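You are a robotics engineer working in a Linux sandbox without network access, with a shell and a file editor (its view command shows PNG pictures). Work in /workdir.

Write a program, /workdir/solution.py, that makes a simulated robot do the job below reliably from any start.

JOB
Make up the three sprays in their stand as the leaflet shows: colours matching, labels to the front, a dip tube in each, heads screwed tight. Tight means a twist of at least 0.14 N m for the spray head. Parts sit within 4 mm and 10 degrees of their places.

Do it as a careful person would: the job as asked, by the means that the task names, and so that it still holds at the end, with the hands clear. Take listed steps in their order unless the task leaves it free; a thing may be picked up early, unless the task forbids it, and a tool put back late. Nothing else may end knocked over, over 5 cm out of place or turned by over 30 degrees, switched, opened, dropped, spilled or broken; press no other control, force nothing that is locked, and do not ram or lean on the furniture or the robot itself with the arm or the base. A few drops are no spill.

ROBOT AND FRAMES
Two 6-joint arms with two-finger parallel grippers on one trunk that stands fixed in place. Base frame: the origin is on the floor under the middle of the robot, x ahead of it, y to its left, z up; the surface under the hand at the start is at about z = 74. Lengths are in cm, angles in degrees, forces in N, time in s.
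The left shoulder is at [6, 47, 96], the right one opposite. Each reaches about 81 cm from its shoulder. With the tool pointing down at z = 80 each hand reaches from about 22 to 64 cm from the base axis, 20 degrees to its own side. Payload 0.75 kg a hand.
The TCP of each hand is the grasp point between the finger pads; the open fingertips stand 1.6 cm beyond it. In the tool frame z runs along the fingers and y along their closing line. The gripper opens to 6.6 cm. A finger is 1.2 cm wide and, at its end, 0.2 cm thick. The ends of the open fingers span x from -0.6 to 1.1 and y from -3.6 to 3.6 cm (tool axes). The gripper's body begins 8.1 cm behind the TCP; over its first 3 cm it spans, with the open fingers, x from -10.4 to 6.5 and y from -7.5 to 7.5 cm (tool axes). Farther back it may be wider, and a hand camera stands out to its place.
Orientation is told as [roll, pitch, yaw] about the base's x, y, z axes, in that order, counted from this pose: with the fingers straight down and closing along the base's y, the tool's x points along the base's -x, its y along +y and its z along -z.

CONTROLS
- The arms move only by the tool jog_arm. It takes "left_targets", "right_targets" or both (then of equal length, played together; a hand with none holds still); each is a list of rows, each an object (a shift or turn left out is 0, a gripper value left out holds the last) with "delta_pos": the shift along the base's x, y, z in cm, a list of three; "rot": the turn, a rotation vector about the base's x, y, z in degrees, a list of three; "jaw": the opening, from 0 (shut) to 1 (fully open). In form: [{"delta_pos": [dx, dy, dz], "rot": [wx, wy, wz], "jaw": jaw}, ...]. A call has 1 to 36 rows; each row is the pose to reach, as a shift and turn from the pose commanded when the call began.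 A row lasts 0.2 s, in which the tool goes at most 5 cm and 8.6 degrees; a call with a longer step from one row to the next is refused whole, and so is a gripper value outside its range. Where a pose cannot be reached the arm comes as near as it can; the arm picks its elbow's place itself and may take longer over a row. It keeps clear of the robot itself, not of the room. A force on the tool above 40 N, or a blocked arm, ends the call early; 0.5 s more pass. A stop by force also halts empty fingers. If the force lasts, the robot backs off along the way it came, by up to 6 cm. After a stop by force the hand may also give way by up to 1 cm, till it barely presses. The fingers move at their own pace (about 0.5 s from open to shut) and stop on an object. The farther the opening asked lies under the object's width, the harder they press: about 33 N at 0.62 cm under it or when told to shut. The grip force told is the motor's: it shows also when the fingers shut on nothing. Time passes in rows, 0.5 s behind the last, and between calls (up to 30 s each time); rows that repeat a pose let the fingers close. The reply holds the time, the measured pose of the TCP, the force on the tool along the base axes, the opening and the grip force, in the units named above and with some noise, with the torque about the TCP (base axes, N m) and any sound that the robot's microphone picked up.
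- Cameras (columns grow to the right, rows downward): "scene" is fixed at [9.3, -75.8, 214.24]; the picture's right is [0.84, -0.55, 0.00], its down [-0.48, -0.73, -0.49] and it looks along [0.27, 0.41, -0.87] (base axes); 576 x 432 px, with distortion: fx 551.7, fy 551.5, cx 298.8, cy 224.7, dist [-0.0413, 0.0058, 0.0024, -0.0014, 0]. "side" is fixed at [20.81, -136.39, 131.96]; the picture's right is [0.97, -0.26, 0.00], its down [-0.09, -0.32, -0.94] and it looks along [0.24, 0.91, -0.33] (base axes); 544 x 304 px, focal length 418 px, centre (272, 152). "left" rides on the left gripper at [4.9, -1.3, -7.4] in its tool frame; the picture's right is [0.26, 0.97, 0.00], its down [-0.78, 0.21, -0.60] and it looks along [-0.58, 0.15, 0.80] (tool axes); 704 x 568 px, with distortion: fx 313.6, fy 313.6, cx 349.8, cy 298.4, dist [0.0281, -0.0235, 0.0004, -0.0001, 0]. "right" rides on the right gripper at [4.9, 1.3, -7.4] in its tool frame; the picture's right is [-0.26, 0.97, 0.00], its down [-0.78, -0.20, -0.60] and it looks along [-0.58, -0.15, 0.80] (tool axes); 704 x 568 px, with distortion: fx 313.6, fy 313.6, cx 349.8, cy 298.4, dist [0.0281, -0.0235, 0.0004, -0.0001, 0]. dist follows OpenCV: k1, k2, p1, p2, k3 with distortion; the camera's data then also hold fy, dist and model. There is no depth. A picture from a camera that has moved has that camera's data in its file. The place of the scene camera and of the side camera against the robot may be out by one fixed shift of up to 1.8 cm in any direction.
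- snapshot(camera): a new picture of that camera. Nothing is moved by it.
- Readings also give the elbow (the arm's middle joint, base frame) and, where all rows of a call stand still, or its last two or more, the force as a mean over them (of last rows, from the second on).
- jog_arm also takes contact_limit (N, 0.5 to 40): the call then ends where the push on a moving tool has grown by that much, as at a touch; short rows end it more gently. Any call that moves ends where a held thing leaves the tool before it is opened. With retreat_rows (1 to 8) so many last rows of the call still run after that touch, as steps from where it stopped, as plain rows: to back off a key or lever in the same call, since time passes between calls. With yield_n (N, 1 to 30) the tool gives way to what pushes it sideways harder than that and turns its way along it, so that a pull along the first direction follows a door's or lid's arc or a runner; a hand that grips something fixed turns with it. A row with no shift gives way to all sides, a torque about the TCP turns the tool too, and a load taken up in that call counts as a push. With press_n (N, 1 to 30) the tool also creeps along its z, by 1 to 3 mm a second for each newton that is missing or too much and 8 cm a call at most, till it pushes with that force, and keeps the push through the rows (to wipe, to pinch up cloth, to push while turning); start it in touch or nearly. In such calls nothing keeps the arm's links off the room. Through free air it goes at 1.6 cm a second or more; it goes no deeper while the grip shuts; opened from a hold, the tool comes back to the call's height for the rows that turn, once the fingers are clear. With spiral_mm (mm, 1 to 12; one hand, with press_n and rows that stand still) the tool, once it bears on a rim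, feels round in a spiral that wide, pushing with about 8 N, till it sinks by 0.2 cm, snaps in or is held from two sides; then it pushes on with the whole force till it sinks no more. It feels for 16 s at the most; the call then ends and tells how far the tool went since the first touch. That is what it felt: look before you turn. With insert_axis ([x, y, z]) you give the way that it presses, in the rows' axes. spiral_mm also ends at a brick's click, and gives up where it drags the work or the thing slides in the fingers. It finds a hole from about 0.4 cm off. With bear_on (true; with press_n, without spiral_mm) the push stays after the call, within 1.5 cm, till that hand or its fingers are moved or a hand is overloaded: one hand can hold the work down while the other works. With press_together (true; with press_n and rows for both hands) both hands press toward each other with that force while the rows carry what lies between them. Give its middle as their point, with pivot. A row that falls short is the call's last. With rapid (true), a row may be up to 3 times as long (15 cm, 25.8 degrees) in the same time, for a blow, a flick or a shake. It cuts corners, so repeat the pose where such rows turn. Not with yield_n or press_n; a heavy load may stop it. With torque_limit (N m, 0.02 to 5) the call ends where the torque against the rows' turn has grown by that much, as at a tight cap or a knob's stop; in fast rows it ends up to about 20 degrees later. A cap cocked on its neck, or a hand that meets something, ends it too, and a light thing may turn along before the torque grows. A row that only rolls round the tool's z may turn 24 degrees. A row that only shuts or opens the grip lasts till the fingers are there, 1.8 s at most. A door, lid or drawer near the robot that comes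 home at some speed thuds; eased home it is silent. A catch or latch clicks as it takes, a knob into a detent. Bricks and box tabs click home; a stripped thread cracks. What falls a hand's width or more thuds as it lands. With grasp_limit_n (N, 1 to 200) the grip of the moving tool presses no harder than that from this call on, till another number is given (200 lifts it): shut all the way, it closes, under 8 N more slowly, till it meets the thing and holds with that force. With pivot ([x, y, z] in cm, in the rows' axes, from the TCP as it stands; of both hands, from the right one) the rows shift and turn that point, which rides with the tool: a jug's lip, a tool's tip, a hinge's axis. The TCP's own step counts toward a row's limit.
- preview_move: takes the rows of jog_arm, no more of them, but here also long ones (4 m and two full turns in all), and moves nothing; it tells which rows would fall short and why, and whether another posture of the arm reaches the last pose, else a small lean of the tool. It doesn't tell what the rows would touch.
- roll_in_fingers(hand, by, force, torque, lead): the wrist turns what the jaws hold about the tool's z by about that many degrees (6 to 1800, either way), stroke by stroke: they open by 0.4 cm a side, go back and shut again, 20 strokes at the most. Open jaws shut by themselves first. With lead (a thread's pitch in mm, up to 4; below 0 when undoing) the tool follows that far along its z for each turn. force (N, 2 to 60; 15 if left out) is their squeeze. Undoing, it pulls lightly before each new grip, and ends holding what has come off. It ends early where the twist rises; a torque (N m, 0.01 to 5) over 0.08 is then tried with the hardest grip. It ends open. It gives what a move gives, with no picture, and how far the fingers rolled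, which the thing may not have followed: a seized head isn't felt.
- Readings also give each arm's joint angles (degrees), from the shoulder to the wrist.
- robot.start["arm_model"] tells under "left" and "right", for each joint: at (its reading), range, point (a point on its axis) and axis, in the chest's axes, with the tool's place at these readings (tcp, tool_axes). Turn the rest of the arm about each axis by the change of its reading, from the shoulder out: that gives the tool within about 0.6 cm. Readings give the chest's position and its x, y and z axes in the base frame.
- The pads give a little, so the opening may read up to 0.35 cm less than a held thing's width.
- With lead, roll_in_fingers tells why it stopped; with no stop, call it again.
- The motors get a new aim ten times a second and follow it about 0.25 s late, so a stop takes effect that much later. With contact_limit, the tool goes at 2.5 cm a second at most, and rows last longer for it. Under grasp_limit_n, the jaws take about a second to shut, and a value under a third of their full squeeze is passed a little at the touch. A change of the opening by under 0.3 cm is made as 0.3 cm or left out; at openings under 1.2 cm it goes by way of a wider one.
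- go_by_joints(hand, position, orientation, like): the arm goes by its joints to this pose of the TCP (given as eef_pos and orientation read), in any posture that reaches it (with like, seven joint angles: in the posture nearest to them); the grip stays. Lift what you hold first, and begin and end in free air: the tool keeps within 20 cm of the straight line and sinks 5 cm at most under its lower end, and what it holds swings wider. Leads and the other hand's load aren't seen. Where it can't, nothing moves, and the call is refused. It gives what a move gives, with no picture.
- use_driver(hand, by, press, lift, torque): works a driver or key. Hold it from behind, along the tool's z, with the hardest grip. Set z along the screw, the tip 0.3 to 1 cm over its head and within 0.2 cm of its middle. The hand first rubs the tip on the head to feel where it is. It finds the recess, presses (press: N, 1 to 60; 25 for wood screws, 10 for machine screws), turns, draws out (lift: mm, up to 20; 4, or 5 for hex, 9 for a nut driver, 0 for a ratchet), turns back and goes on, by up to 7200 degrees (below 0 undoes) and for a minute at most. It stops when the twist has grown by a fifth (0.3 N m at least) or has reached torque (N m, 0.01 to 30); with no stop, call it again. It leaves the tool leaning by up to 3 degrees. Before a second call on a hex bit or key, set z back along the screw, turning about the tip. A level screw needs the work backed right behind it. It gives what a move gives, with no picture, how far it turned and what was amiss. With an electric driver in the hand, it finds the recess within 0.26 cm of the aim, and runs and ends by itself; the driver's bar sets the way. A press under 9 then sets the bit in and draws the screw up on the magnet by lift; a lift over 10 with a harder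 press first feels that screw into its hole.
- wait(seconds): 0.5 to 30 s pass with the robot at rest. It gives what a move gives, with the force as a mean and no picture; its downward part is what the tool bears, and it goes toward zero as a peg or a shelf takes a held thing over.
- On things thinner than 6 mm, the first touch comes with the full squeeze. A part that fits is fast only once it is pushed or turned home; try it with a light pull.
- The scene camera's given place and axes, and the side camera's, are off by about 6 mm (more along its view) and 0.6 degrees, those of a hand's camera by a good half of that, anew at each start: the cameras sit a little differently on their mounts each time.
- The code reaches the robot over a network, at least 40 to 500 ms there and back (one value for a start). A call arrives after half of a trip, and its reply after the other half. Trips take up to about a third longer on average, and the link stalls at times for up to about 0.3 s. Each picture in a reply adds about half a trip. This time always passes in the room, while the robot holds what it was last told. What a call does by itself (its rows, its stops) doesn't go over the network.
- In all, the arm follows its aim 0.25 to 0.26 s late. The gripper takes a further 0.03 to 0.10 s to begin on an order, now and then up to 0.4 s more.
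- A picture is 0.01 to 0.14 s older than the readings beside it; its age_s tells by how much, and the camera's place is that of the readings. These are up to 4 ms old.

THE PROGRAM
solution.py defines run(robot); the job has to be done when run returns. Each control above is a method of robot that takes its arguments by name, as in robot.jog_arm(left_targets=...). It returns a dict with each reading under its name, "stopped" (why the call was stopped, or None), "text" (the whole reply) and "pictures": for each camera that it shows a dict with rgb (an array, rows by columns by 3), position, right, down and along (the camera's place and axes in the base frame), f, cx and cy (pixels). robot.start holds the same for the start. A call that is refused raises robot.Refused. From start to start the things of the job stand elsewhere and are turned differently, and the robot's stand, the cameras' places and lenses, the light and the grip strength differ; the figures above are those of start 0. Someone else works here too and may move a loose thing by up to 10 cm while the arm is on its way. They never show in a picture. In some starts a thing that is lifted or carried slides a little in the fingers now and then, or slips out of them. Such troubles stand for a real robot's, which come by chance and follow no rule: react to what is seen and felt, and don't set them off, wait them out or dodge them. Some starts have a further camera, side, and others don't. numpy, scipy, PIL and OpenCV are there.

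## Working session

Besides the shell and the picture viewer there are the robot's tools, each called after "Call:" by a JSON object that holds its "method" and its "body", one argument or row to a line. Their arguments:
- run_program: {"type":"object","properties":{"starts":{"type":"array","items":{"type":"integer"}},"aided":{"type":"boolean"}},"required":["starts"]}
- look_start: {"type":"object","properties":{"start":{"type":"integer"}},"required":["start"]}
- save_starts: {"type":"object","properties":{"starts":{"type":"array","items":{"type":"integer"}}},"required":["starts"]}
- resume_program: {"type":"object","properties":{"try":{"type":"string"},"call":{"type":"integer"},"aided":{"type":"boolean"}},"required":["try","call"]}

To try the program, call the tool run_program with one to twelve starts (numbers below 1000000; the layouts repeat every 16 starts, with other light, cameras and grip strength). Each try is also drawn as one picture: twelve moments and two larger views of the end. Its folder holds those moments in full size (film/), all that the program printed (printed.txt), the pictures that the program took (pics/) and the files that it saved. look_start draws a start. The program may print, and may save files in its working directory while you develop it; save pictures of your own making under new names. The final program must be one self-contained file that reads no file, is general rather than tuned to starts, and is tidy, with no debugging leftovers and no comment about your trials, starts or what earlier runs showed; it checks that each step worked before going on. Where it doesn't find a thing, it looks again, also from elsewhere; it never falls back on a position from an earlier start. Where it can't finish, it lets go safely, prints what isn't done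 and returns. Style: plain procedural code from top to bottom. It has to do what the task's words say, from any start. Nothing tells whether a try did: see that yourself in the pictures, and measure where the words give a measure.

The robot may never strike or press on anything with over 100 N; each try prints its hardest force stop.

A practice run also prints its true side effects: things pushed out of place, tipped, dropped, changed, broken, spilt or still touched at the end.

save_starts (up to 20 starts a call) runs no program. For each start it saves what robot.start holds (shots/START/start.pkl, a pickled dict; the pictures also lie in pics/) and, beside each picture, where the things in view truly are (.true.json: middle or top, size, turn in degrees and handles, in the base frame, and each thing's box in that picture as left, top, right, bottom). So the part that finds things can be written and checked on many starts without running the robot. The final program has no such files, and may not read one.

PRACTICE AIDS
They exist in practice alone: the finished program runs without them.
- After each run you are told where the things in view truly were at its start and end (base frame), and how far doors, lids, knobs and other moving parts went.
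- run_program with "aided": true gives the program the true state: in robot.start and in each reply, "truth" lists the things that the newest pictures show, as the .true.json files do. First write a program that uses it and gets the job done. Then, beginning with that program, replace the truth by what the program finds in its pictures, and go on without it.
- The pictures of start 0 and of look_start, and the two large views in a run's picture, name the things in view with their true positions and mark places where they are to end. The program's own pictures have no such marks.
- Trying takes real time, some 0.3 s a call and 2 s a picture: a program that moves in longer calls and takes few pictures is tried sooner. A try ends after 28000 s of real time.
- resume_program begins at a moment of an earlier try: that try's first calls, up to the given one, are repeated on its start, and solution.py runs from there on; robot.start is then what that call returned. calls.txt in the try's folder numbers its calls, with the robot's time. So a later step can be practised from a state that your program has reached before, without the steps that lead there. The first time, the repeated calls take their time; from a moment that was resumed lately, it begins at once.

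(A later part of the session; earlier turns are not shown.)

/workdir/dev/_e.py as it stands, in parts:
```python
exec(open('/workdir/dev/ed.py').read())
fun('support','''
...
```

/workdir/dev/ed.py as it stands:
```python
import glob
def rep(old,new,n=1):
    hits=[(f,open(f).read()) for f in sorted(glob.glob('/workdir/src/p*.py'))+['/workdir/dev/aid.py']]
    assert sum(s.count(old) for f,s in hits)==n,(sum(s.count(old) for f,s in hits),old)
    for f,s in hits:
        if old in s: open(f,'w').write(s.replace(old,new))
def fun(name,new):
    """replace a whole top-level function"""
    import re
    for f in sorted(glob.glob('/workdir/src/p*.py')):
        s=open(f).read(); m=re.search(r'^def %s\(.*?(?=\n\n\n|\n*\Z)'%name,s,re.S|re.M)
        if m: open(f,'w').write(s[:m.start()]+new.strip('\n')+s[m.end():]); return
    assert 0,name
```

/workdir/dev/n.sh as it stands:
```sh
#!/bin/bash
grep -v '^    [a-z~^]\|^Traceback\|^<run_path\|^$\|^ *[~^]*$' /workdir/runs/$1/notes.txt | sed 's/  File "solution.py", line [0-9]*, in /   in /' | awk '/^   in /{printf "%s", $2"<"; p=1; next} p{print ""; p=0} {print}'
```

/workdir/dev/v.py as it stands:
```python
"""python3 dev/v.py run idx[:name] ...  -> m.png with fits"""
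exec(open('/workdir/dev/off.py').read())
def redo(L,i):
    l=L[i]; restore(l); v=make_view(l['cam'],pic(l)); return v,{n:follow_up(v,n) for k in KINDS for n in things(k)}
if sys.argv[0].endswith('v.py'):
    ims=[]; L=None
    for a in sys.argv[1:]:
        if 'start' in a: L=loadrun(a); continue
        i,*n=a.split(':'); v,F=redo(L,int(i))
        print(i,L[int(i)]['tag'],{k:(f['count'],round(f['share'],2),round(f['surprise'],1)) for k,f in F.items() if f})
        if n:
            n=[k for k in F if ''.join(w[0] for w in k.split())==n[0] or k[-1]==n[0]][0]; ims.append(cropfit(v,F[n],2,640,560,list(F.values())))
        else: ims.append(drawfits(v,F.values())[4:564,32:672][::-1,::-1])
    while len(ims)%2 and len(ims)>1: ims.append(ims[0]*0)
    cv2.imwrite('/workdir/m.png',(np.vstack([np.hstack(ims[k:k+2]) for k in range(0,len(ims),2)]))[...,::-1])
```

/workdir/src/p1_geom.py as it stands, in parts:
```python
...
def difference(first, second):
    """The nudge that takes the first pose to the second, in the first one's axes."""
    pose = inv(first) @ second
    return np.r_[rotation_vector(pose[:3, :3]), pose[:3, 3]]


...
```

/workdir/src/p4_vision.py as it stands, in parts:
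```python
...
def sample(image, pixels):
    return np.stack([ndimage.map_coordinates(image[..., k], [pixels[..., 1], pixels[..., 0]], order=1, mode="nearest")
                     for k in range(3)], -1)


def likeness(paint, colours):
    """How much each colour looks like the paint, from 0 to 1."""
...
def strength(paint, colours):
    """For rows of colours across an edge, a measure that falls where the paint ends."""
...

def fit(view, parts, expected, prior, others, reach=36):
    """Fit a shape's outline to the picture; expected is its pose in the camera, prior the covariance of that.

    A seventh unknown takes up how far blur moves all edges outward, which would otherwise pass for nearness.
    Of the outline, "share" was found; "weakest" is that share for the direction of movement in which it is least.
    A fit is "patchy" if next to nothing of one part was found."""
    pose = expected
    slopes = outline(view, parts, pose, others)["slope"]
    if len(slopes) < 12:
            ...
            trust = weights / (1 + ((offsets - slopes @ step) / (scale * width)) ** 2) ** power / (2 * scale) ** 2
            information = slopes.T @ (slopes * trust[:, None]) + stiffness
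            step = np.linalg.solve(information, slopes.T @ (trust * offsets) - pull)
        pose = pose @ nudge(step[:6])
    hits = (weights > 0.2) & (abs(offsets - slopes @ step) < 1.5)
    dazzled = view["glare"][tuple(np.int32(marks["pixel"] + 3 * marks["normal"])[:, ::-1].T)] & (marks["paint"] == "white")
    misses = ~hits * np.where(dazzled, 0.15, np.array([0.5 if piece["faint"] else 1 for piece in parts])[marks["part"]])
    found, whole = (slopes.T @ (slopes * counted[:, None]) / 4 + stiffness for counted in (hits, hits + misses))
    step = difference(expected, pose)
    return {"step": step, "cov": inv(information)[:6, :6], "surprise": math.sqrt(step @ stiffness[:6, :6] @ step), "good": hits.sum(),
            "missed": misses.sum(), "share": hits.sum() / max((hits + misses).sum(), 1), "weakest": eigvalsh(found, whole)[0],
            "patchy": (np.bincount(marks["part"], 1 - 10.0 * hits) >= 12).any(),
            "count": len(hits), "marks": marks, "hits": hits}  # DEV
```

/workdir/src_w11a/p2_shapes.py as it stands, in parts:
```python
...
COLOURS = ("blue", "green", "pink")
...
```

```bash
cd /workdir; grep -A1 "placed dip tube" runs/024_start132/notes.txt | cut -c1-200; echo; dev/n.sh 024_start133 | cut -c1-210 | sed -n 1,90p
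```

```text
c336 t563 placed dip tube 3 [ 0.01  0.03  0.47 -0.    0.01  0.  ]
        true [35.0, -5.1, 83.4] y-7.0 t0 z[76.2, 90.6] | est-true [ 1.2  -0.01 -0.06] y-174.1 t0.1
--
c376 t628 placed dip tube 3 [ 0.1   0.01  0.03 -0.   -0.08 -0.  ]
        true [35.0, -16.3, 83.4] y-99.0 t0 z[76.2, 90.6] | est-true [ 1.13  0.07 -0.06] y-175.2 t0.2
--
c439 t712 placed dip tube 1 [ 0.06 -0.06  0.04 -0.09 -0.    0.  ]
        true [35.2, -5.1, 83.4] y-28.0 t0 z[76.2, 90.6] | est-true [ 1.11 -0.04 -0.06] y176.1 t0.1
--
c475 t775 placed dip tube 2 [-0.14 -0.06 -0.25 -0.05  0.09  0.  ]
        true [35.2, 6.0, 83.4] y98.0 t0 z[76.2, 90.6] | est-true [ 1.05  0.02 -0.04] y-8.3 t0.2

c27 t36 pull right 1 9 [48.31 -4.02] to [ 34.45 -12.02] yaw -82 cost 8.5 left 0.0 tilt 30
   #8 c30 r aim<grasp<pull<draw_stand_closer: s(368 0.00 0.0)
c30 t71 TROUBLE the stand is not where it was
work<next_step<draw_stand_closer<pull<grasp<aim<
c58 t109 pull left 0 6 [41.94 -8.92] to [37.03 -9.47] yaw -53 cost 4.6 left 0.0 tilt 8
   #17 c62 l aim<grasp<pull<draw_stand_closer: s(356 0.79 1.7) bh(36 0.97 0.6) gh(72 0.97 0.4) ph(21 1.00 0.1)
   #18 c66 l aim<grasp<pull<draw_stand_closer: s(398 0.66 1.3) bh(13 1.00 0.2) gh(43 0.93 0.6)
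c68 t132 pulled [-1.29 -0.77  0.  ] [14.7, -14.5, -6.4] 5.07 None
c69 t133 pulled [1.26 0.31 0.  ] [-2.3, 7.0, -6.9] 4.96 None
c70 t134 pulled [0.67 0.01 0.  ] [-13.0, 21.4, -0.9] 4.93 None
   #19 c76 l pull<draw_stand_closer: s(220 0.81 0.8) bh(33 1.00 0.1) gh(16 0.87 0.5) ph(13 1.00 0.1)
c76 t141 carry pink bottle left bottle to None [44. -2.] cost 7.5 tilt -22
   #20 c79 l aim<grasp<pick: gb(139 1.00 0.7) pb(119 0.79 0.4) dt1(43 0.98 0.2) dt2(26 0.92 0.3) dt3(45 0.97 0.3)
   #21 c82 l aim<grasp<pick: gb(138 0.99 0.4) pb(156 0.80 0.4) dt1(44 0.90 0.2) dt2(17 0.21 0.1) dt3(15 0.89 0.7)
   #22 c86 l pick: gb(152 0.99 0.7) pb(148 0.72 1.6) dt2(75 0.97 0.8) dt3(31 0.89 0.2)
   #23 c89 l lower<place: s(144 0.81 0.4) pb(149 0.69 1.3)
   #24 c92 r aim<lower<place: s(372 0.89 2.4) bb(29 1.00 1.4) gb(69 0.99 1.2) pb(89 0.83 0.7) dt3(36 0.96 0.3)
   #25 c94 l aim<lower<place: s(146 0.82 0.4) pb(145 0.71 0.9)
   #26 c98 r is_in_line<lower<place: s(373 0.93 1.6) bb(29 1.00 0.4) gb(69 1.00 0.6) pb(94 0.81 1.5) dt3(37 0.96 0.8)
   #27 c100 l is_in_line<lower<place: s(153 0.85 0.9) pb(144 0.71 0.8)
c100 t176 lowered pink bottle [-0.04 -0.75 -0.06 -0.08  0.06 -0.06] True
        true [44.4, -2.2, 81.1] y119.0 t1 z[74.0, 88.3] | est-true [-0.37  0.01 -0.06] y0.9 t0.8
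   #28 c105 l place: s(136 0.88 1.1) pb(123 0.79 0.8)
c105 t181 placed pink bottle [-0.06  0.28 -0.18 -0.1   0.09 -0.01]
        true [44.3, -2.2, 81.1] y119.0 t0 z[74.0, 88.2] | est-true [-0.35  0.09 -0.01] y0.8 t0.3
c105 t181 carry pink bottle right bottle to stand [11.2  0. ] cost 1.0 tilt 8
   #29 c109 r aim<grasp<pick: s(163 0.91 1.8) bb(93 0.69 1.4) pb(58 1.00 1.6)
   #30 c112 r aim<grasp<pick: s(153 0.88 0.5) bb(96 0.68 0.9) pb(61 1.00 0.9)
   #31 c116 r aim<grasp<pick: s(147 0.78 0.9) bb(56 0.71 0.4) pb(82 0.99 0.8)
   #32 c120 r pick: s(97 0.97 0.4) bb(97 0.76 0.4) pb(63 0.92 1.0)
   #33 c123 r lower<place: s(300 0.83 0.8) pb(63 0.94 0.5) gh(86 0.96 1.0) ph(102 1.00 0.6)
   #34 c126 l aim<lower<place: s(136 0.71 0.5) pb(52 0.98 0.6) gh(42 0.98 0.6)
   #35 c128 r aim<lower<place: s(300 0.86 1.5) pb(64 0.92 0.6) gh(86 0.96 0.7) ph(102 1.00 1.0)
   #36 c133 l aim<lower<place: s(125 0.67 0.1) pb(52 0.98 0.4) gh(41 1.00 0.2)
   #37 c135 r aim<lower<place: s(302 0.93 0.7) pb(64 0.91 0.4) gh(90 0.97 0.8) ph(77 0.99 0.5)
   #38 c140 l is_in_line<lower<place: s(122 0.62 0.3) pb(31 0.97 0.4) gh(40 1.00 0.3)
   #39 c142 r is_in_line<lower<place: s(307 0.97 0.9) pb(66 0.88 0.7) gh(113 0.99 0.7) ph(34 0.94 0.2)
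c142 t230 lowered pink bottle [ 0.67  0.27 -0.14  0.01  0.2  -0.01] True
        true [42.8, -18.7, 82.3] y-55.0 t0 z[75.2, 89.4] | est-true [-0.28 -0.18 -0.02] y-0.1 t0.8
   #40 c147 r place: s(301 0.83 1.0) pb(58 1.00 0.6) gh(91 0.96 0.5) ph(79 0.99 0.3)
c147 t235 placed pink bottle [ 0.04  0.21 -0.28  0.02  0.05  0.  ]
        true [42.8, -18.7, 82.3] y-55.0 t0 z[75.2, 89.4] | est-true [-0.33 -0.23 -0.01] y-0.2 t0.3
c147 t235 carry green bottle left bottle to stand [0. 0.] cost 4.6 tilt 22
   #41 c151 l aim<grasp<pick: bb(59 0.49 0.3) gb(72 1.00 0.2) dt3(59 1.00 0.5)
   #42 c154 l aim<grasp<pick: bb(48 0.33 0.5) gb(84 1.00 1.0) dt3(94 0.96 0.6)
   #43 c158 l pick: bb(75 0.60 0.3) gb(71 0.60 1.8) dt3(17 1.00 0.4)
   #44 c162 l lower<place: s(166 0.83 0.8) gb(71 0.63 0.8) pb(30 0.90 0.6)
   #45 c165 r aim<lower<place: s(267 0.81 1.2) bb(17 0.94 0.3) gb(99 0.86 0.8) pb(68 0.78 0.3)
   #46 c167 l aim<lower<place: s(167 0.81 0.6) gb(71 0.90 1.7) pb(26 0.98 0.4)
   #47 c171 r aim<lower<place: s(265 0.81 0.6) bb(17 0.94 0.1) gb(99 0.82 1.7) pb(68 0.81 0.2)
   #48 c173 l aim<lower<place: s(172 0.82 0.4) gb(71 0.83 0.7) pb(37 0.95 0.3)
   #49 c176 r aim<lower<place: s(271 0.83 0.4) bb(17 0.94 0.1) gb(103 0.87 0.8) pb(68 0.82 0.1)
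   #50 c178 l aim<lower<place: s(163 0.82 0.7) gb(71 0.78 0.4) pb(30 0.98 0.1)
   #51 c182 r aim<lower<place: s(261 0.80 0.4) bb(17 0.94 0.1) gb(100 0.86 1.0) pb(68 0.79 0.1)
   #52 c184 l aim<lower<place: s(173 0.82 1.7) gb(71 0.79 0.5) pb(28 0.96 0.7)
   #53 c189 r is_in_line<lower<place: s(236 0.78 0.4) bb(17 0.94 0.0) gb(66 0.80 0.8) pb(67 0.79 0.0) dt2(22 0.17 0.0)
   #54 c191 l is_in_line<lower<place: s(187 0.81 0.9) gb(70 0.83 0.7) pb(16 1.00 0.0)
c191 t293 lowered green bottle [-0.32  0.23  0.24  0.03  0.04  0.13] True
        true [36.5, -9.7, 82.4] y-55.0 t1 z[75.3, 89.6] | est-true [-0.41 -0.02  0.03] y0.3 t0.5
   #55 c196 l place: s(247 0.88 0.4) bb(31 1.00 1.5) gb(62 1.00 0.6) pb(19 1.00 0.1)
c196 t298 placed green bottle [-0.1  -0.05  0.3  -0.04  0.09  0.  ]
        true [36.5, -9.6, 82.3] y-55.0 t0 z[75.2, 89.4] | est-true [-0.46 -0.01  0.  ] y0.4 t0.1
c196 t298 carry blue bottle left body to None [53.  8.] cost 22.8 tilt 90
   #56 c200 l aim<grasp<pick: bb(211 0.99 0.6) dt1(13 0.96 0.2) dt3(15 0.93 0.1)
   #57 c204 l aim<grasp<pick: bb(212 0.99 0.4) dt1(14 0.96 0.1) dt2(13 0.96 0.2) dt3(15 1.00 0.1)
   #58 c209 l aim<grasp<pick: bb(258 0.81 0.9)
   #59 c213 l aim<grasp<pick: bb(261 0.84 0.4)
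   #60 c217 l pick: bb(262 0.64 2.1) dt1(18 0.97 0.1) dt2(18 1.00 0.3)
   #61 c220 l lower<place: bb(263 0.66 0.8)
   #62 c223 r aim<lower<place: s(72 0.07 0.7) bb(36 0.72 0.7)
   #63 c225 l aim<lower<place: bb(263 0.66 1.4)
   #64 c229 r aim<lower<place: s(72 0.11 1.1) bb(39 0.69 0.6)
   #65 c231 l aim<lower<place: bb(263 0.65 0.6)
   #66 c235 r is_in_line<lower<place: s(72 0.18 1.1) bb(39 0.67 0.4)
   #67 c237 l is_in_line<lower<place: bb(264 0.66 1.2)
c237 t350 lowered blue bottle [ 1.09 -0.4   0.65  0.04  0.04 -0.18] True
        true [46.6, 7.8, 75.9] y-91.0 t90 z[74.0, 77.8] | est-true [-0.52  0.21 -0.09] y0.6 t91.1
   #68 c242 l place: bb(209 0.99 0.7)
c242 t356 placed blue bottle [-0.05 -0.72  0.18  0.1   0.01 -0.2 ]
        true [46.6, 7.9, 75.9] y-91.0 t90 z[73.9, 77.9] | est-true [-0.5   0.09  0.01] y0.3 t90.0
c242 t356 carry blue bottle left bottle to None [40.  6.] cost 11.2 tilt 45
   #69 c246 l aim<grasp<pick: bb(81 0.54 0.4) dt2(79 0.05 0.1)
c246 t369 TROUBLE the blue bottle is not where it was
work<next_step<carry<pick<grasp<aim<
c273 t405 carry blue bottle left bottle to None [40.  6.] cost 11.2 tilt 45
   #78 c277 l aim<grasp<pick: bb(72 0.55 0.9) dt2(78 0.10 0.2)
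   #79 c280 l aim<grasp<pick: bb(79 0.46 0.6) dt2(63 0.00 0.1)
   #80 c283 l aim<grasp<pick: bb(73 0.54 0.7) dt2(79 0.07 0.2)
c283 t424 TROUBLE the blue bottle is not where it was
work<next_step<carry<pick<grasp<aim<
```

View /workdir/runs/024_start132/film.png

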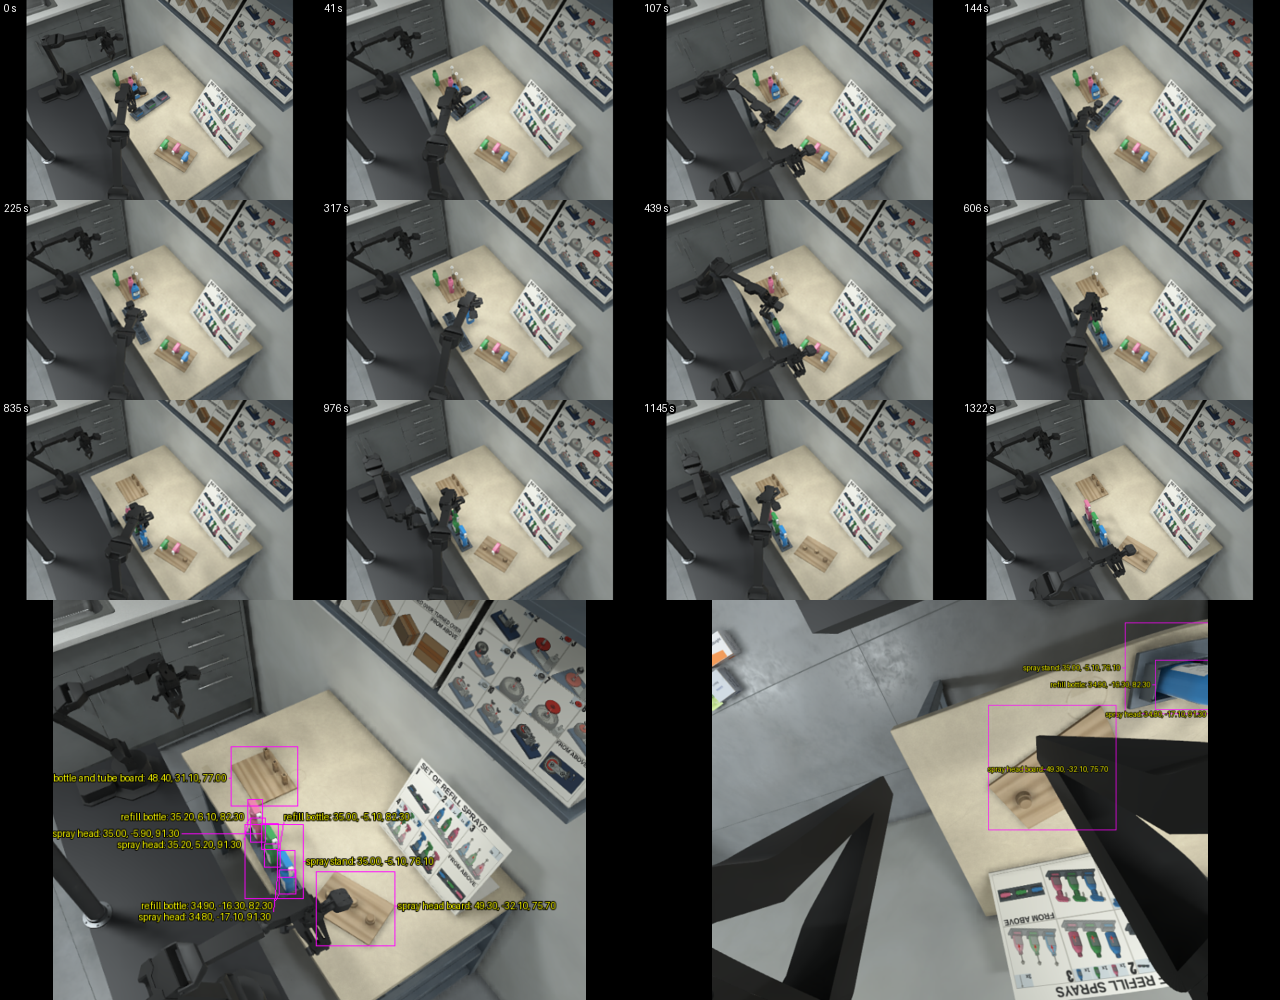

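```bash
cd /workdir && dev/n.sh 024_start133 | cut -c1-210 | sed -n 90,200p | grep -v "aim<lower\|is_in_line"; python3 dev/v.py 024_start133 69 69:bb 62 42 >/dev/null
```

```text
work<next_step<carry<pick<grasp<aim<
c310 t459 carry blue bottle left bottle to None [40.  6.] cost 12.6 tilt 45
   #89 c314 l aim<grasp<pick: bb(68 0.50 0.2) dt2(78 0.07 0.3)
c314 t472 TROUBLE the blue bottle is not where it was
work<next_step<carry<pick<grasp<aim<
c341 t507 carry blue bottle left bottle to None [40.  6.] cost 11.7 tilt 45
   #98 c345 l aim<grasp<pick: bb(72 0.54 0.4) dt2(78 0.10 0.1)
c345 t520 TROUBLE the blue bottle is not where it was
work<next_step<carry<pick<grasp<aim<
c372 t554 carry blue bottle left bottle to None [40.  6.] cost 11.4 tilt 45
   #107 c376 l aim<grasp<pick: bb(70 0.60 0.4) dt2(78 0.05 0.2)
   #108 c381 l aim<grasp<pick: bb(80 0.49 0.8) dt2(63 0.03 0.1)
   #109 c384 l aim<grasp<pick: bb(68 0.59 0.4) dt2(76 0.08 0.4)
   #110 c389 l pick: bb(42 0.75 1.7)
   #111 c392 l lower<place: s(104 0.96 1.0) bb(42 0.75 1.0) gb(16 1.00 0.1) gh(12 1.00 0.4) dt2(35 0.97 0.3)
c408 t607 lowered blue bottle [-0.25 -0.73 -0.45  0.2  -0.32 -0.13] True
        true [40.5, 5.8, 81.1] y62.0 t1 z[74.0, 88.3] | est-true [-0.2   0.15 -0.13] y-2.4 t0.8
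   #118 c413 l place: s(155 0.95 1.1) bb(72 0.72 0.5) gb(46 0.99 0.5) gh(34 0.97 0.4) dt2(67 1.00 0.2)
c413 t612 placed blue bottle [-0.15 -0.16 -0.25 -0.11 -0.26 -0.01]
        true [40.5, 5.7, 81.1] y62.0 t0 z[74.0, 88.2] | est-true [-0.36  0.06 -0.01] y-2.3 t0.2
c413 t612 carry blue bottle left bottle to stand [-11.2   0. ] cost 0.0 tilt 0
   #119 c417 l aim<grasp<pick: s(166 0.87 1.2) bb(60 1.00 0.7) gb(86 0.82 1.0)
   #120 c420 l aim<grasp<pick: s(135 0.85 0.7) bb(90 0.96 1.0) gb(47 0.70 0.5)
   #121 c424 l pick: s(113 1.00 0.9) bb(79 0.58 1.2) gb(72 0.76 0.4)
   #122 c427 l lower<place: s(161 0.95 0.7) bb(73 0.78 0.8) gb(53 0.98 0.9) dt1(51 0.99 0.2) dt2(22 1.00 0.4) dt3(48 0.93 0.2)
c444 t656 lowered blue bottle [-0.29 -0.21  0.12  0.07 -0.01 -0.04] True
        true [30.1, -0.5, 82.3] y-54.0 t0 z[75.2, 89.4] | est-true [-0.48  0.04  0.01] y-0.8 t0.5
   #129 c449 l place: s(148 0.97 0.6) bb(61 1.00 0.4) gb(52 0.96 0.6) dt1(51 0.98 0.1) dt2(54 0.99 0.4) dt3(45 0.85 0.2)
c449 t662 placed blue bottle [ 0.1  -0.04  0.96 -0.02  0.05 -0.  ]
        true [30.1, -0.4, 82.3] y-53.0 t0 z[75.2, 89.4] | est-true [-0.5   0.    0.04] y-1.0 t0.2
c449 t662 carry dip tube 2 left tube to blue bottle [0. 0.] cost 7.6 tilt 8
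   #130 c453 l aim<grasp<pick: s(104 0.88 0.4) bb(76 0.84 0.2) gb(58 0.79 0.5) pb(36 0.67 0.1) gh(51 0.96 0.6) dt1(44 0.98 0.4) dt2(45 1.00 0.4)
   #131 c457 l aim<grasp<pick: s(111 0.86 0.4) bb(68 0.79 0.2) gb(40 0.65 0.2) pb(22 0.50 0.0) gh(32 0.91 0.2) dt1(55 0.97 0.5) dt2(61 0.96 0.4)
   #132 c463 l pick: s(25 0.96 0.5) gb(31 0.68 0.4) pb(37 1.00 0.4) dt1(39 0.99 0.4) dt2(80 0.64 2.3)
   #133 c466 l lower<place: s(115 0.96 0.6) bb(13 1.00 0.5) gb(11 1.00 0.0) dt2(85 0.99 1.6)
c487 t713 lowered dip tube 2 [-0.2  -0.3  -0.58  0.08 -0.09  9.16] True
        true [30.0, -0.4, 92.5] y2.0 t0 z[85.3, 99.7] | est-true [-0.38  0.04  0.05] y-176.7 t0.6
c493 t719 lowered dip tube 2 [ 0.46  0.15  0.1  -0.14  0.07  0.01] True
        true [30.2, -0.4, 83.4] y3.0 t0 z[76.2, 90.6] | est-true [-0.44  0.02 -0.01] y-176.9 t0.3
   #144 c498 l place: s(110 0.92 0.8) bb(27 0.89 0.4) dt2(42 0.99 0.2)
c498 t724 placed dip tube 2 [ 0.08 -0.09 -0.15 -0.09 -0.06 -0.  ]
        true [30.2, -0.3, 83.4] y3.0 t0 z[76.2, 90.6] | est-true [-0.46 -0.   -0.02] y-177.0 t0.3
c498 t724 carry dip tube 2 right tube to pink bottle [0. 0.] cost 0.9 tilt 8
   #145 c502 r aim<grasp<pick: s(109 0.84 1.0) bb(44 0.71 1.3) gb(31 1.00 0.4) pb(23 1.00 0.2) bh(47 0.93 0.9) ph(24 0.91 0.2) dt2(40 1.00 1.0)
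   #146 c505 r aim<grasp<pick: s(104 0.89 0.7) bb(46 0.82 0.9) gb(41 0.98 0.7) pb(25 1.00 0.1) bh(25 0.84 0.2) ph(23 0.89 0.1) dt2(50 1.00 0.6)
   #147 c511 r pick: s(92 0.90 0.8) bb(21 0.88 0.4) dt2(81 0.97 1.6)
   #148 c514 r lower<place: s(110 0.75 0.7) pb(24 1.00 0.2) gh(42 0.91 1.2) dt2(81 0.99 0.8)
c523 t764 lowered dip tube 2 [-0.04 -0.28  0.21  0.06  0.18  9.39] True
        true [42.8, -18.5, 92.7] y-162.0 t0 z[85.5, 99.9] | est-true [-0.29 -0.16 -0.02] y-177.8 t0.5
c527 t769 lowered dip tube 2 [ 0.03 -0.11 -0.24 -0.05 -0.1  -0.04] True
        true [42.8, -18.9, 83.4] y-163.0 t0 z[76.2, 90.6] | est-true [-0.35 -0.   -0.16] y-177.2 t0.6
   #153 c532 r place: s(199 0.72 0.5) bb(50 1.00 1.1) gb(48 0.99 0.4) pb(28 0.96 0.2) dt1(22 0.87 0.2) dt2(41 1.00 0.4)
c532 t774 placed dip tube 2 [ 0.12 -0.05 -0.29 -0.03 -0.09 -0.  ]
        true [42.8, -18.8, 83.4] y-163.0 t0 z[76.2, 90.6] | est-true [-0.32 -0.1  -0.12] y-177.3 t0.7
c532 t774 carry dip tube 1 left tube to blue bottle [0. 0.] cost 7.4 tilt -15
   #154 c536 l aim<grasp<pick: s(46 0.93 0.5) bh(18 0.94 0.3) gh(45 0.97 0.4) ph(17 1.00 0.1) dt1(71 0.95 0.3) dt3(25 1.00 0.4)
   #155 c541 l aim<grasp<pick: s(34 0.91 0.1) bh(14 1.00 0.1) gh(50 0.92 0.1) ph(17 1.00 0.2) dt1(93 0.94 0.3) dt3(13 1.00 0.1)
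   #156 c546 l aim<grasp<pick: s(35 0.94 0.6) bh(18 0.91 0.3) gh(48 0.94 0.6) ph(18 0.97 0.1) dt1(93 0.95 0.6)
   #157 c552 l pick: s(64 0.83 0.5) dt1(134 0.94 1.7)
   #158 c555 l lower<place: s(123 0.88 0.4) bb(34 0.97 0.8) gb(15 0.93 0.0) gh(16 1.00 0.2) ph(25 0.96 0.2) dt1(133 0.98 1.1) dt2(5 1.00 0.2)
c564 t814 lowered dip tube 1 [ 0.06 -0.14  0.02  0.02  0.1   9.3 ] True
        true [30.2, -0.4, 92.6] y104.0 t1 z[85.4, 99.8] | est-true [-0.45  0.03  0.1 ] y-157.6 t0.2
c568 t819 lowered dip tube 1 [ 0.05 -0.35  0.19  0.13  0.08  0.07] True
        true [30.2, -0.5, 83.4] y104.0 t0 z[76.2, 90.6] | est-true [-0.47  0.05  0.07] y-157.4 t0.3
   #163 c573 l place: s(173 0.90 0.3) bb(42 0.87 0.2) gb(43 1.00 0.6) pb(20 0.95 0.1) bh(29 0.97 0.2) gh(16 1.00 0.2) ph(22 0.95 0.1) dt1(42 0.99 0.3) dt2(18 1.00 0.2)
c573 t824 placed dip tube 1 [-0.05  0.03  0.23  0.05  0.05  0.  ]
        true [30.2, -0.5, 83.4] y104.0 t0 z[76.2, 90.6] | est-true [-0.5   0.06  0.  ] y-157.2 t0.4
c573 t824 carry dip tube 1 right tube to green bottle [0. 0.] cost 0.8 tilt 8
   #164 c577 r aim<grasp<pick: s(168 0.91 1.5) bb(31 0.89 1.2) gb(73 0.97 1.0) dt1(42 0.99 1.4)
   #165 c582 r aim<grasp<pick: s(152 0.92 0.9) bb(37 0.96 0.7) gb(53 1.00 0.3) dt1(51 1.00 0.6)
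   #166 c588 r pick: s(178 0.88 0.5) bb(24 0.84 0.8) gb(29 1.00 0.6) pb(31 0.95 0.2) dt1(80 0.99 0.6)
   #167 c592 r lower<place: s(153 0.88 0.5) bb(31 1.00 1.2) gb(20 1.00 0.2) pb(19 0.79 0.2) gh(26 1.00 0.5) dt1(83 0.96 1.4) dt2(25 1.00 0.6)
c602 t870 lowered dip tube 1 [-0.4   0.14  0.01 -0.09 -0.25  8.7 ] True
        true [36.4, -9.7, 92.0] y146.0 t0 z[84.8, 99.2] | est-true [-0.38 -0.11  0.01] y-156.0 t0.6
c606 t875 lowered dip tube 1 [ 0.32 -0.05 -0.11  0.16 -0.07  0.06] True
        true [36.6, -9.7, 83.4] y146.0 t0 z[76.2, 90.6] | est-true [-0.38 -0.05 -0.04] y-156.1 t0.4
   #172 c611 r place: s(183 0.89 1.2) bb(56 0.97 0.9) gb(29 1.00 0.7) dt1(41 1.00 0.3)
```

View /workdir/m.png

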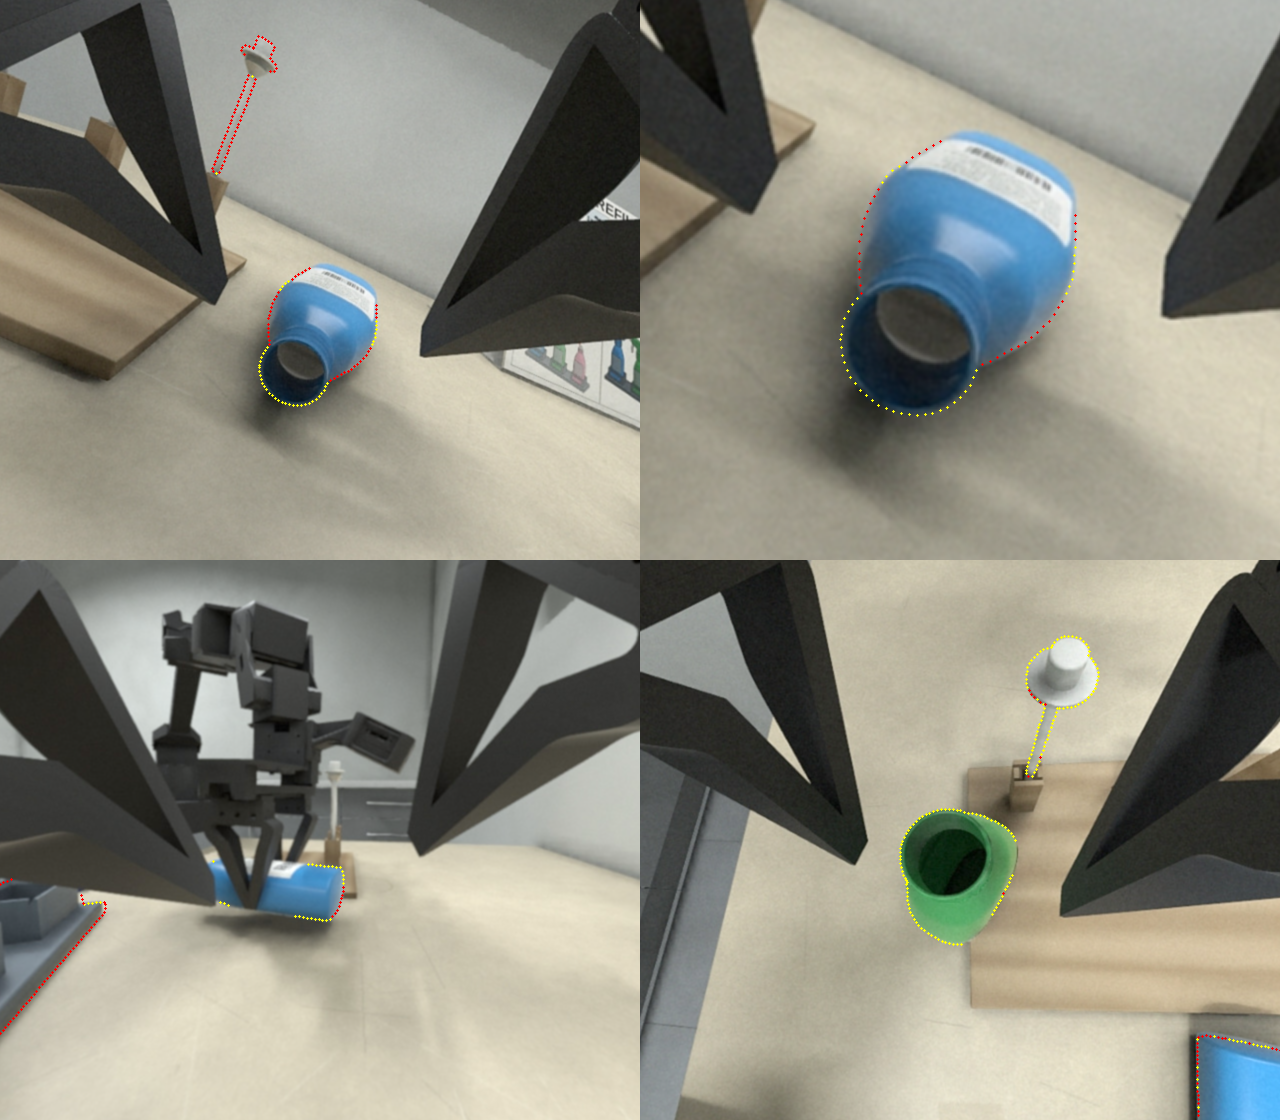

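```bash
cd /workdir && cat > /tmp/e.py <<'EOF'
exec(open('/workdir/dev/ed.py').read())
rep('''def fit(view, parts''','''def glossed(view, marks):
    """Which outline points have their colour a little way inside and none outside, as where a glossy rim mirrors the table."""
    colours = sample(view["image"], marks["pixel"][:, None] + np.array([[3], [-5], [-10], [-16]]) * marks["normal"][:, None])
    like = sum((marks["paint"] == colour)[:, None] * likeness(colour, colours) for colour in COLOURS)
    return (like[:, 0] < 0.3) & (like[:, 1:].max(1) > 0.6)


def fit(view, parts''')
rep('''    step = difference(expected, pose)
    return {"step"''','''    step, share = difference(expected, pose), hits.sum() / max((hits + misses * (1 - 0.7 * glossed(view, marks))).sum(), 1)
    return {"step"''')
rep('''"share": hits.sum() / max((hits + misses).sum(), 1), ''','''"share": share, ''')
EOF
python3 /tmp/e.py; python3 dev/v.py 024_start133 69 79 80 89 108 42 023_start123 15; dev/n.sh 024_start133 | cut -c1-210 | grep -B8 -A12 "out of the left"; dev/n.sh 024_start131 | cut -c1-210 | grep -B12 -A8 "no clear way"
```

```text
69 aim<grasp<pick {'blue bottle': (81, np.float64(0.75), 0.5), 'dip tube 2': (79, np.float64(0.07), 0.3)}
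79 aim<grasp<pick {'blue bottle': (79, np.float64(0.56), 0.6), 'dip tube 2': (63, np.float64(0.0), 0.2)}
80 aim<grasp<pick {'blue bottle': (73, np.float64(0.77), 0.7), 'dip tube 2': (79, np.float64(0.1), 0.3)}
89 aim<grasp<pick {'blue bottle': (68, np.float64(0.68), 0.2), 'dip tube 2': (78, np.float64(0.07), 0.4)}
108 aim<grasp<pick {'blue bottle': (80, np.float64(0.6), 0.8), 'dip tube 2': (63, np.float64(0.03), 0.1)}
42 aim<grasp<pick {'blue bottle': (48, np.float64(0.63), 0.6), 'green bottle': (84, np.float64(0.99), 0.9), 'dip tube 3': (94, np.float64(0.93), 0.7)}
15 aim<grasp<pick {'stand': (109, np.float64(0.75), 0.7), 'blue bottle': (156, np.float64(0.56), 0.8), 'pink bottle': (51, np.float64(0.98), 1.2), 'blue head': (22, np.float64(0.89), 0.2), 'green head': (14, np.float64(0.8), 0.2), 'pink head': (14, np.float64(0.98), 0.0), 'dip tube 3': (120, np.float64(0.79), 1.0)}
c611 t880 placed dip tube 1 [ 0.04  0.05 -0.04  0.06 -0.06 -0.  ]
        true [36.6, -9.6, 83.4] y145.0 t0 z[76.2, 90.6] | est-true [-0.46 -0.1  -0.1 ] y-155.0 t0.4
c611 t880 carry dip tube 3 left tube to blue bottle [0. 0.] cost 1.1 tilt -15
   #173 c615 l aim<grasp<pick: s(20 0.65 0.3) dt3(75 0.98 0.6)
   #174 c618 l aim<grasp<pick: dt3(92 0.89 0.7)
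   #175 c624 l pick: s(30 0.93 0.1) dt3(117 0.95 3.0)
   #176 c627 l lower<place: s(143 0.87 0.5) bb(22 0.86 0.2) pb(15 0.89 0.0) gh(19 0.97 0.3) ph(29 0.93 0.3) dt2(16 0.93 0.1) dt3(128 0.99 1.7)
   #177 c629 l aim<lower<place: s(143 0.87 1.2) bb(21 0.86 0.2) pb(15 0.89 0.1) gh(19 1.00 0.2) ph(29 0.93 0.3) dt2(16 0.97 0.2) dt3(128 1.00 0.4)
c629 t908 TROUBLE the way is out of the left arm's reach
place<lower<aim<settle<slide<follow<
   #178 c632 l get_clear: s(142 0.88 0.8) bb(21 0.81 0.2) pb(15 0.89 0.1) gh(19 0.97 0.1) ph(29 0.93 0.2) dt2(16 0.97 0.2) dt3(128 1.00 0.1)
c643 t924 carry dip tube 3 left tube to blue bottle [0. 0.] cost 0.8 tilt -15
   #183 c647 l lower<place: s(124 0.86 0.1) bb(30 0.97 0.3) bh(12 1.00 0.2) gh(12 1.00 0.1) ph(21 1.00 0.1) dt3(116 0.99 0.6)
   #184 c650 r aim<lower<place: s(200 0.92 0.7) bb(56 0.88 0.2) gb(38 0.87 0.5) dt3(131 0.91 1.3)
   #185 c652 l aim<lower<place: s(126 0.87 0.1) bb(30 0.92 0.1) bh(12 1.00 0.1) gh(12 0.96 0.1) ph(21 1.00 0.0) dt3(115 0.95 1.7)
   #186 c655 r aim<lower<place: s(200 0.92 0.5) bb(52 0.87 0.3) gb(38 0.87 0.2) dt3(137 0.85 0.5)
   #187 c657 l aim<lower<place: s(124 0.86 0.1) bb(33 0.92 0.3) bh(12 1.00 0.1) gh(12 1.00 0.2) ph(22 1.00 0.1) dt3(115 0.96 0.9)
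   #188 c661 r is_in_line<lower<place: s(200 0.93 0.5) bb(53 0.87 0.4) gb(38 0.87 0.2) dt3(110 0.93 2.2)
   #189 c663 l is_in_line<lower<place: s(128 0.84 0.3) bb(37 1.00 0.5) bh(15 1.00 0.4) ph(27 0.93 0.3) dt3(65 0.98 1.2)
c663 t947 lowered dip tube 3 [-0.18 -0.22  0.71  0.17 -0.03  9.78] True
        true [30.1, -0.3, 93.2] y84.0 t0 z[86.0, 100.4] | est-true [-0.38 -0.03 -0.04] y-1.3 t0.4
   #49 c192 l aim<lower<place: gb(285 0.51 1.2)
   #50 c196 r is_in_line<lower<place: bb(187 0.90 0.3) gb(55 0.87 1.7) dt3(24 1.00 0.1)
   #51 c198 l is_in_line<lower<place: gb(295 0.59 2.1)
c198 t284 lowered green bottle [-0.73  0.18  0.16 -0.27 -0.16  0.08] True
        true [30.1, 27.7, 75.9] y179.0 t90 z[73.9, 77.9] | est-true [0.15 0.12 0.07] y0.8 t90.7
   #52 c203 l place: gb(220 1.00 0.8)
c203 t289 placed green bottle [ 0.03 -0.04 -0.1  -0.3  -0.01  0.14]
        true [30.1, 27.7, 75.9] y179.0 t90 z[73.9, 77.9] | est-true [0.21 0.06 0.02] y1.0 t90.0
c203 t289 carry green bottle left bottle to None [ 48. -10.] cost 11.6 tilt 45
   #53 c207 l aim<grasp<pick: gb(74 1.00 0.3)
   #54 c211 l aim<grasp<pick: gb(86 0.88 0.4)
   #55 c215 l pick: gb(43 0.96 1.4)
c215 t309 TROUBLE no clear way for the left hand
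work<next_step<carry<place<lower<travel<
   #56 c218 l get_clear: gb(37 0.99 0.5)
c232 t326 carry green bottle left bottle to None [48. -6.] cost 8.7 tilt 45
   #62 c237 l lower<place: s(104 0.91 0.6) gb(37 0.79 0.3) gh(49 0.92 0.6) ph(18 1.00 0.2)
   #63 c240 r aim<lower<place: s(131 0.86 0.6) bb(30 1.00 0.3) gb(104 0.60 2.3) pb(18 0.00 0.0) dt1(29 0.95 0.1) dt3(11 1.00 0.1)
   #64 c242 l aim<lower<place: s(102 0.95 0.3) gb(52 0.64 0.7) gh(34 1.00 0.1) ph(18 1.00 0.1)
   #65 c245 r aim<lower<place: s(130 0.88 0.4) bb(31 1.00 0.1) gb(106 0.58 0.3) pb(18 0.00 0.0) dt1(29 0.95 0.1) dt3(11 1.00 0.1)
   #66 c247 l aim<lower<place: s(106 0.94 0.4) gb(52 0.63 0.3) gh(38 0.97 0.3) ph(29 0.97 0.3)
```

```bash
cd /workdir && cat > /tmp/e.py <<'EOF'
exec(open('/workdir/dev/ed.py').read())
fun('glossed','''def glossed(view, marks):
    """Which outline points have their colour a little way inside and none outside, as where a glossy rim mirrors the table."""
    colours = sample(view["image"], marks["pixel"][:, None] + np.array([[3], [-5], [-10], [-16]]) * marks["normal"][:, None])
    level = sum((marks["paint"] == colour)[:, None] * strength(colour, colours) for colour in COLOURS)
    return (level[:, 0] < 20) & (level[:, 1:].max(1) > np.maximum(level[:, 0] + 25, 15))
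''')
EOF
python3 /tmp/e.py; python3 dev/v.py 024_start133 69 79 80 89 108 42 023_start123 15 024_start131 49 51 63 64 65 66| sed 's/np.float64//g';  python3 dev/v.py 024_start131 49 63 64 024_start133 79:bb > /dev/null
```

```text
69 aim<grasp<pick {'blue bottle': (81, (0.77), 0.5), 'dip tube 2': (79, (0.07), 0.3)}
79 aim<grasp<pick {'blue bottle': (79, (0.67), 0.6), 'dip tube 2': (63, (0.0), 0.2)}
80 aim<grasp<pick {'blue bottle': (73, (0.8), 0.7), 'dip tube 2': (79, (0.1), 0.3)}
89 aim<grasp<pick {'blue bottle': (68, (0.74), 0.2), 'dip tube 2': (78, (0.07), 0.4)}
108 aim<grasp<pick {'blue bottle': (80, (0.73), 0.8), 'dip tube 2': (63, (0.03), 0.1)}
42 aim<grasp<pick {'blue bottle': (48, (0.61), 0.6), 'green bottle': (84, (0.99), 0.9), 'dip tube 3': (94, (0.93), 0.7)}
15 aim<grasp<pick {'stand': (109, (0.75), 0.7), 'blue bottle': (156, (0.65), 0.8), 'pink bottle': (51, (0.98), 1.2), 'blue head': (22, (0.92), 0.2), 'green head': (14, (0.8), 0.2), 'pink head': (14, (0.98), 0.0), 'dip tube 3': (120, (0.79), 1.0)}
49 aim<lower<place {'green bottle': (285, (0.62), 1.2)}
51 is_in_line<lower<place {'green bottle': (295, (0.68), 2.1)}
63 aim<lower<place {'stand': (131, (0.85), 0.6), 'blue bottle': (30, (1.0), 0.3), 'green bottle': (104, (0.72), 2.3), 'pink bottle': (19, (0.0), 0.0), 'dip tube 1': (29, (0.93), 0.1), 'dip tube 3': (11, (1.0), 0.1)}
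64 aim<lower<place {'stand': (102, (0.95), 0.3), 'green bottle': (52, (0.7), 0.7), 'green head': (35, (1.0), 0.1), 'pink head': (18, (1.0), 0.0)}
65 aim<lower<place {'stand': (130, (0.85), 0.4), 'blue bottle': (31, (1.0), 0.1), 'green bottle': (106, (0.71), 0.2), 'pink bottle': (18, (0.0), 0.0), 'dip tube 1': (29, (0.96), 0.1), 'dip tube 3': (11, (1.0), 0.1)}
66 aim<lower<place {'stand': (106, (0.94), 0.4), 'green bottle': (52, (0.71), 0.3), 'green head': (38, (0.99), 0.3), 'pink head': (28, (0.99), 0.3)}
```

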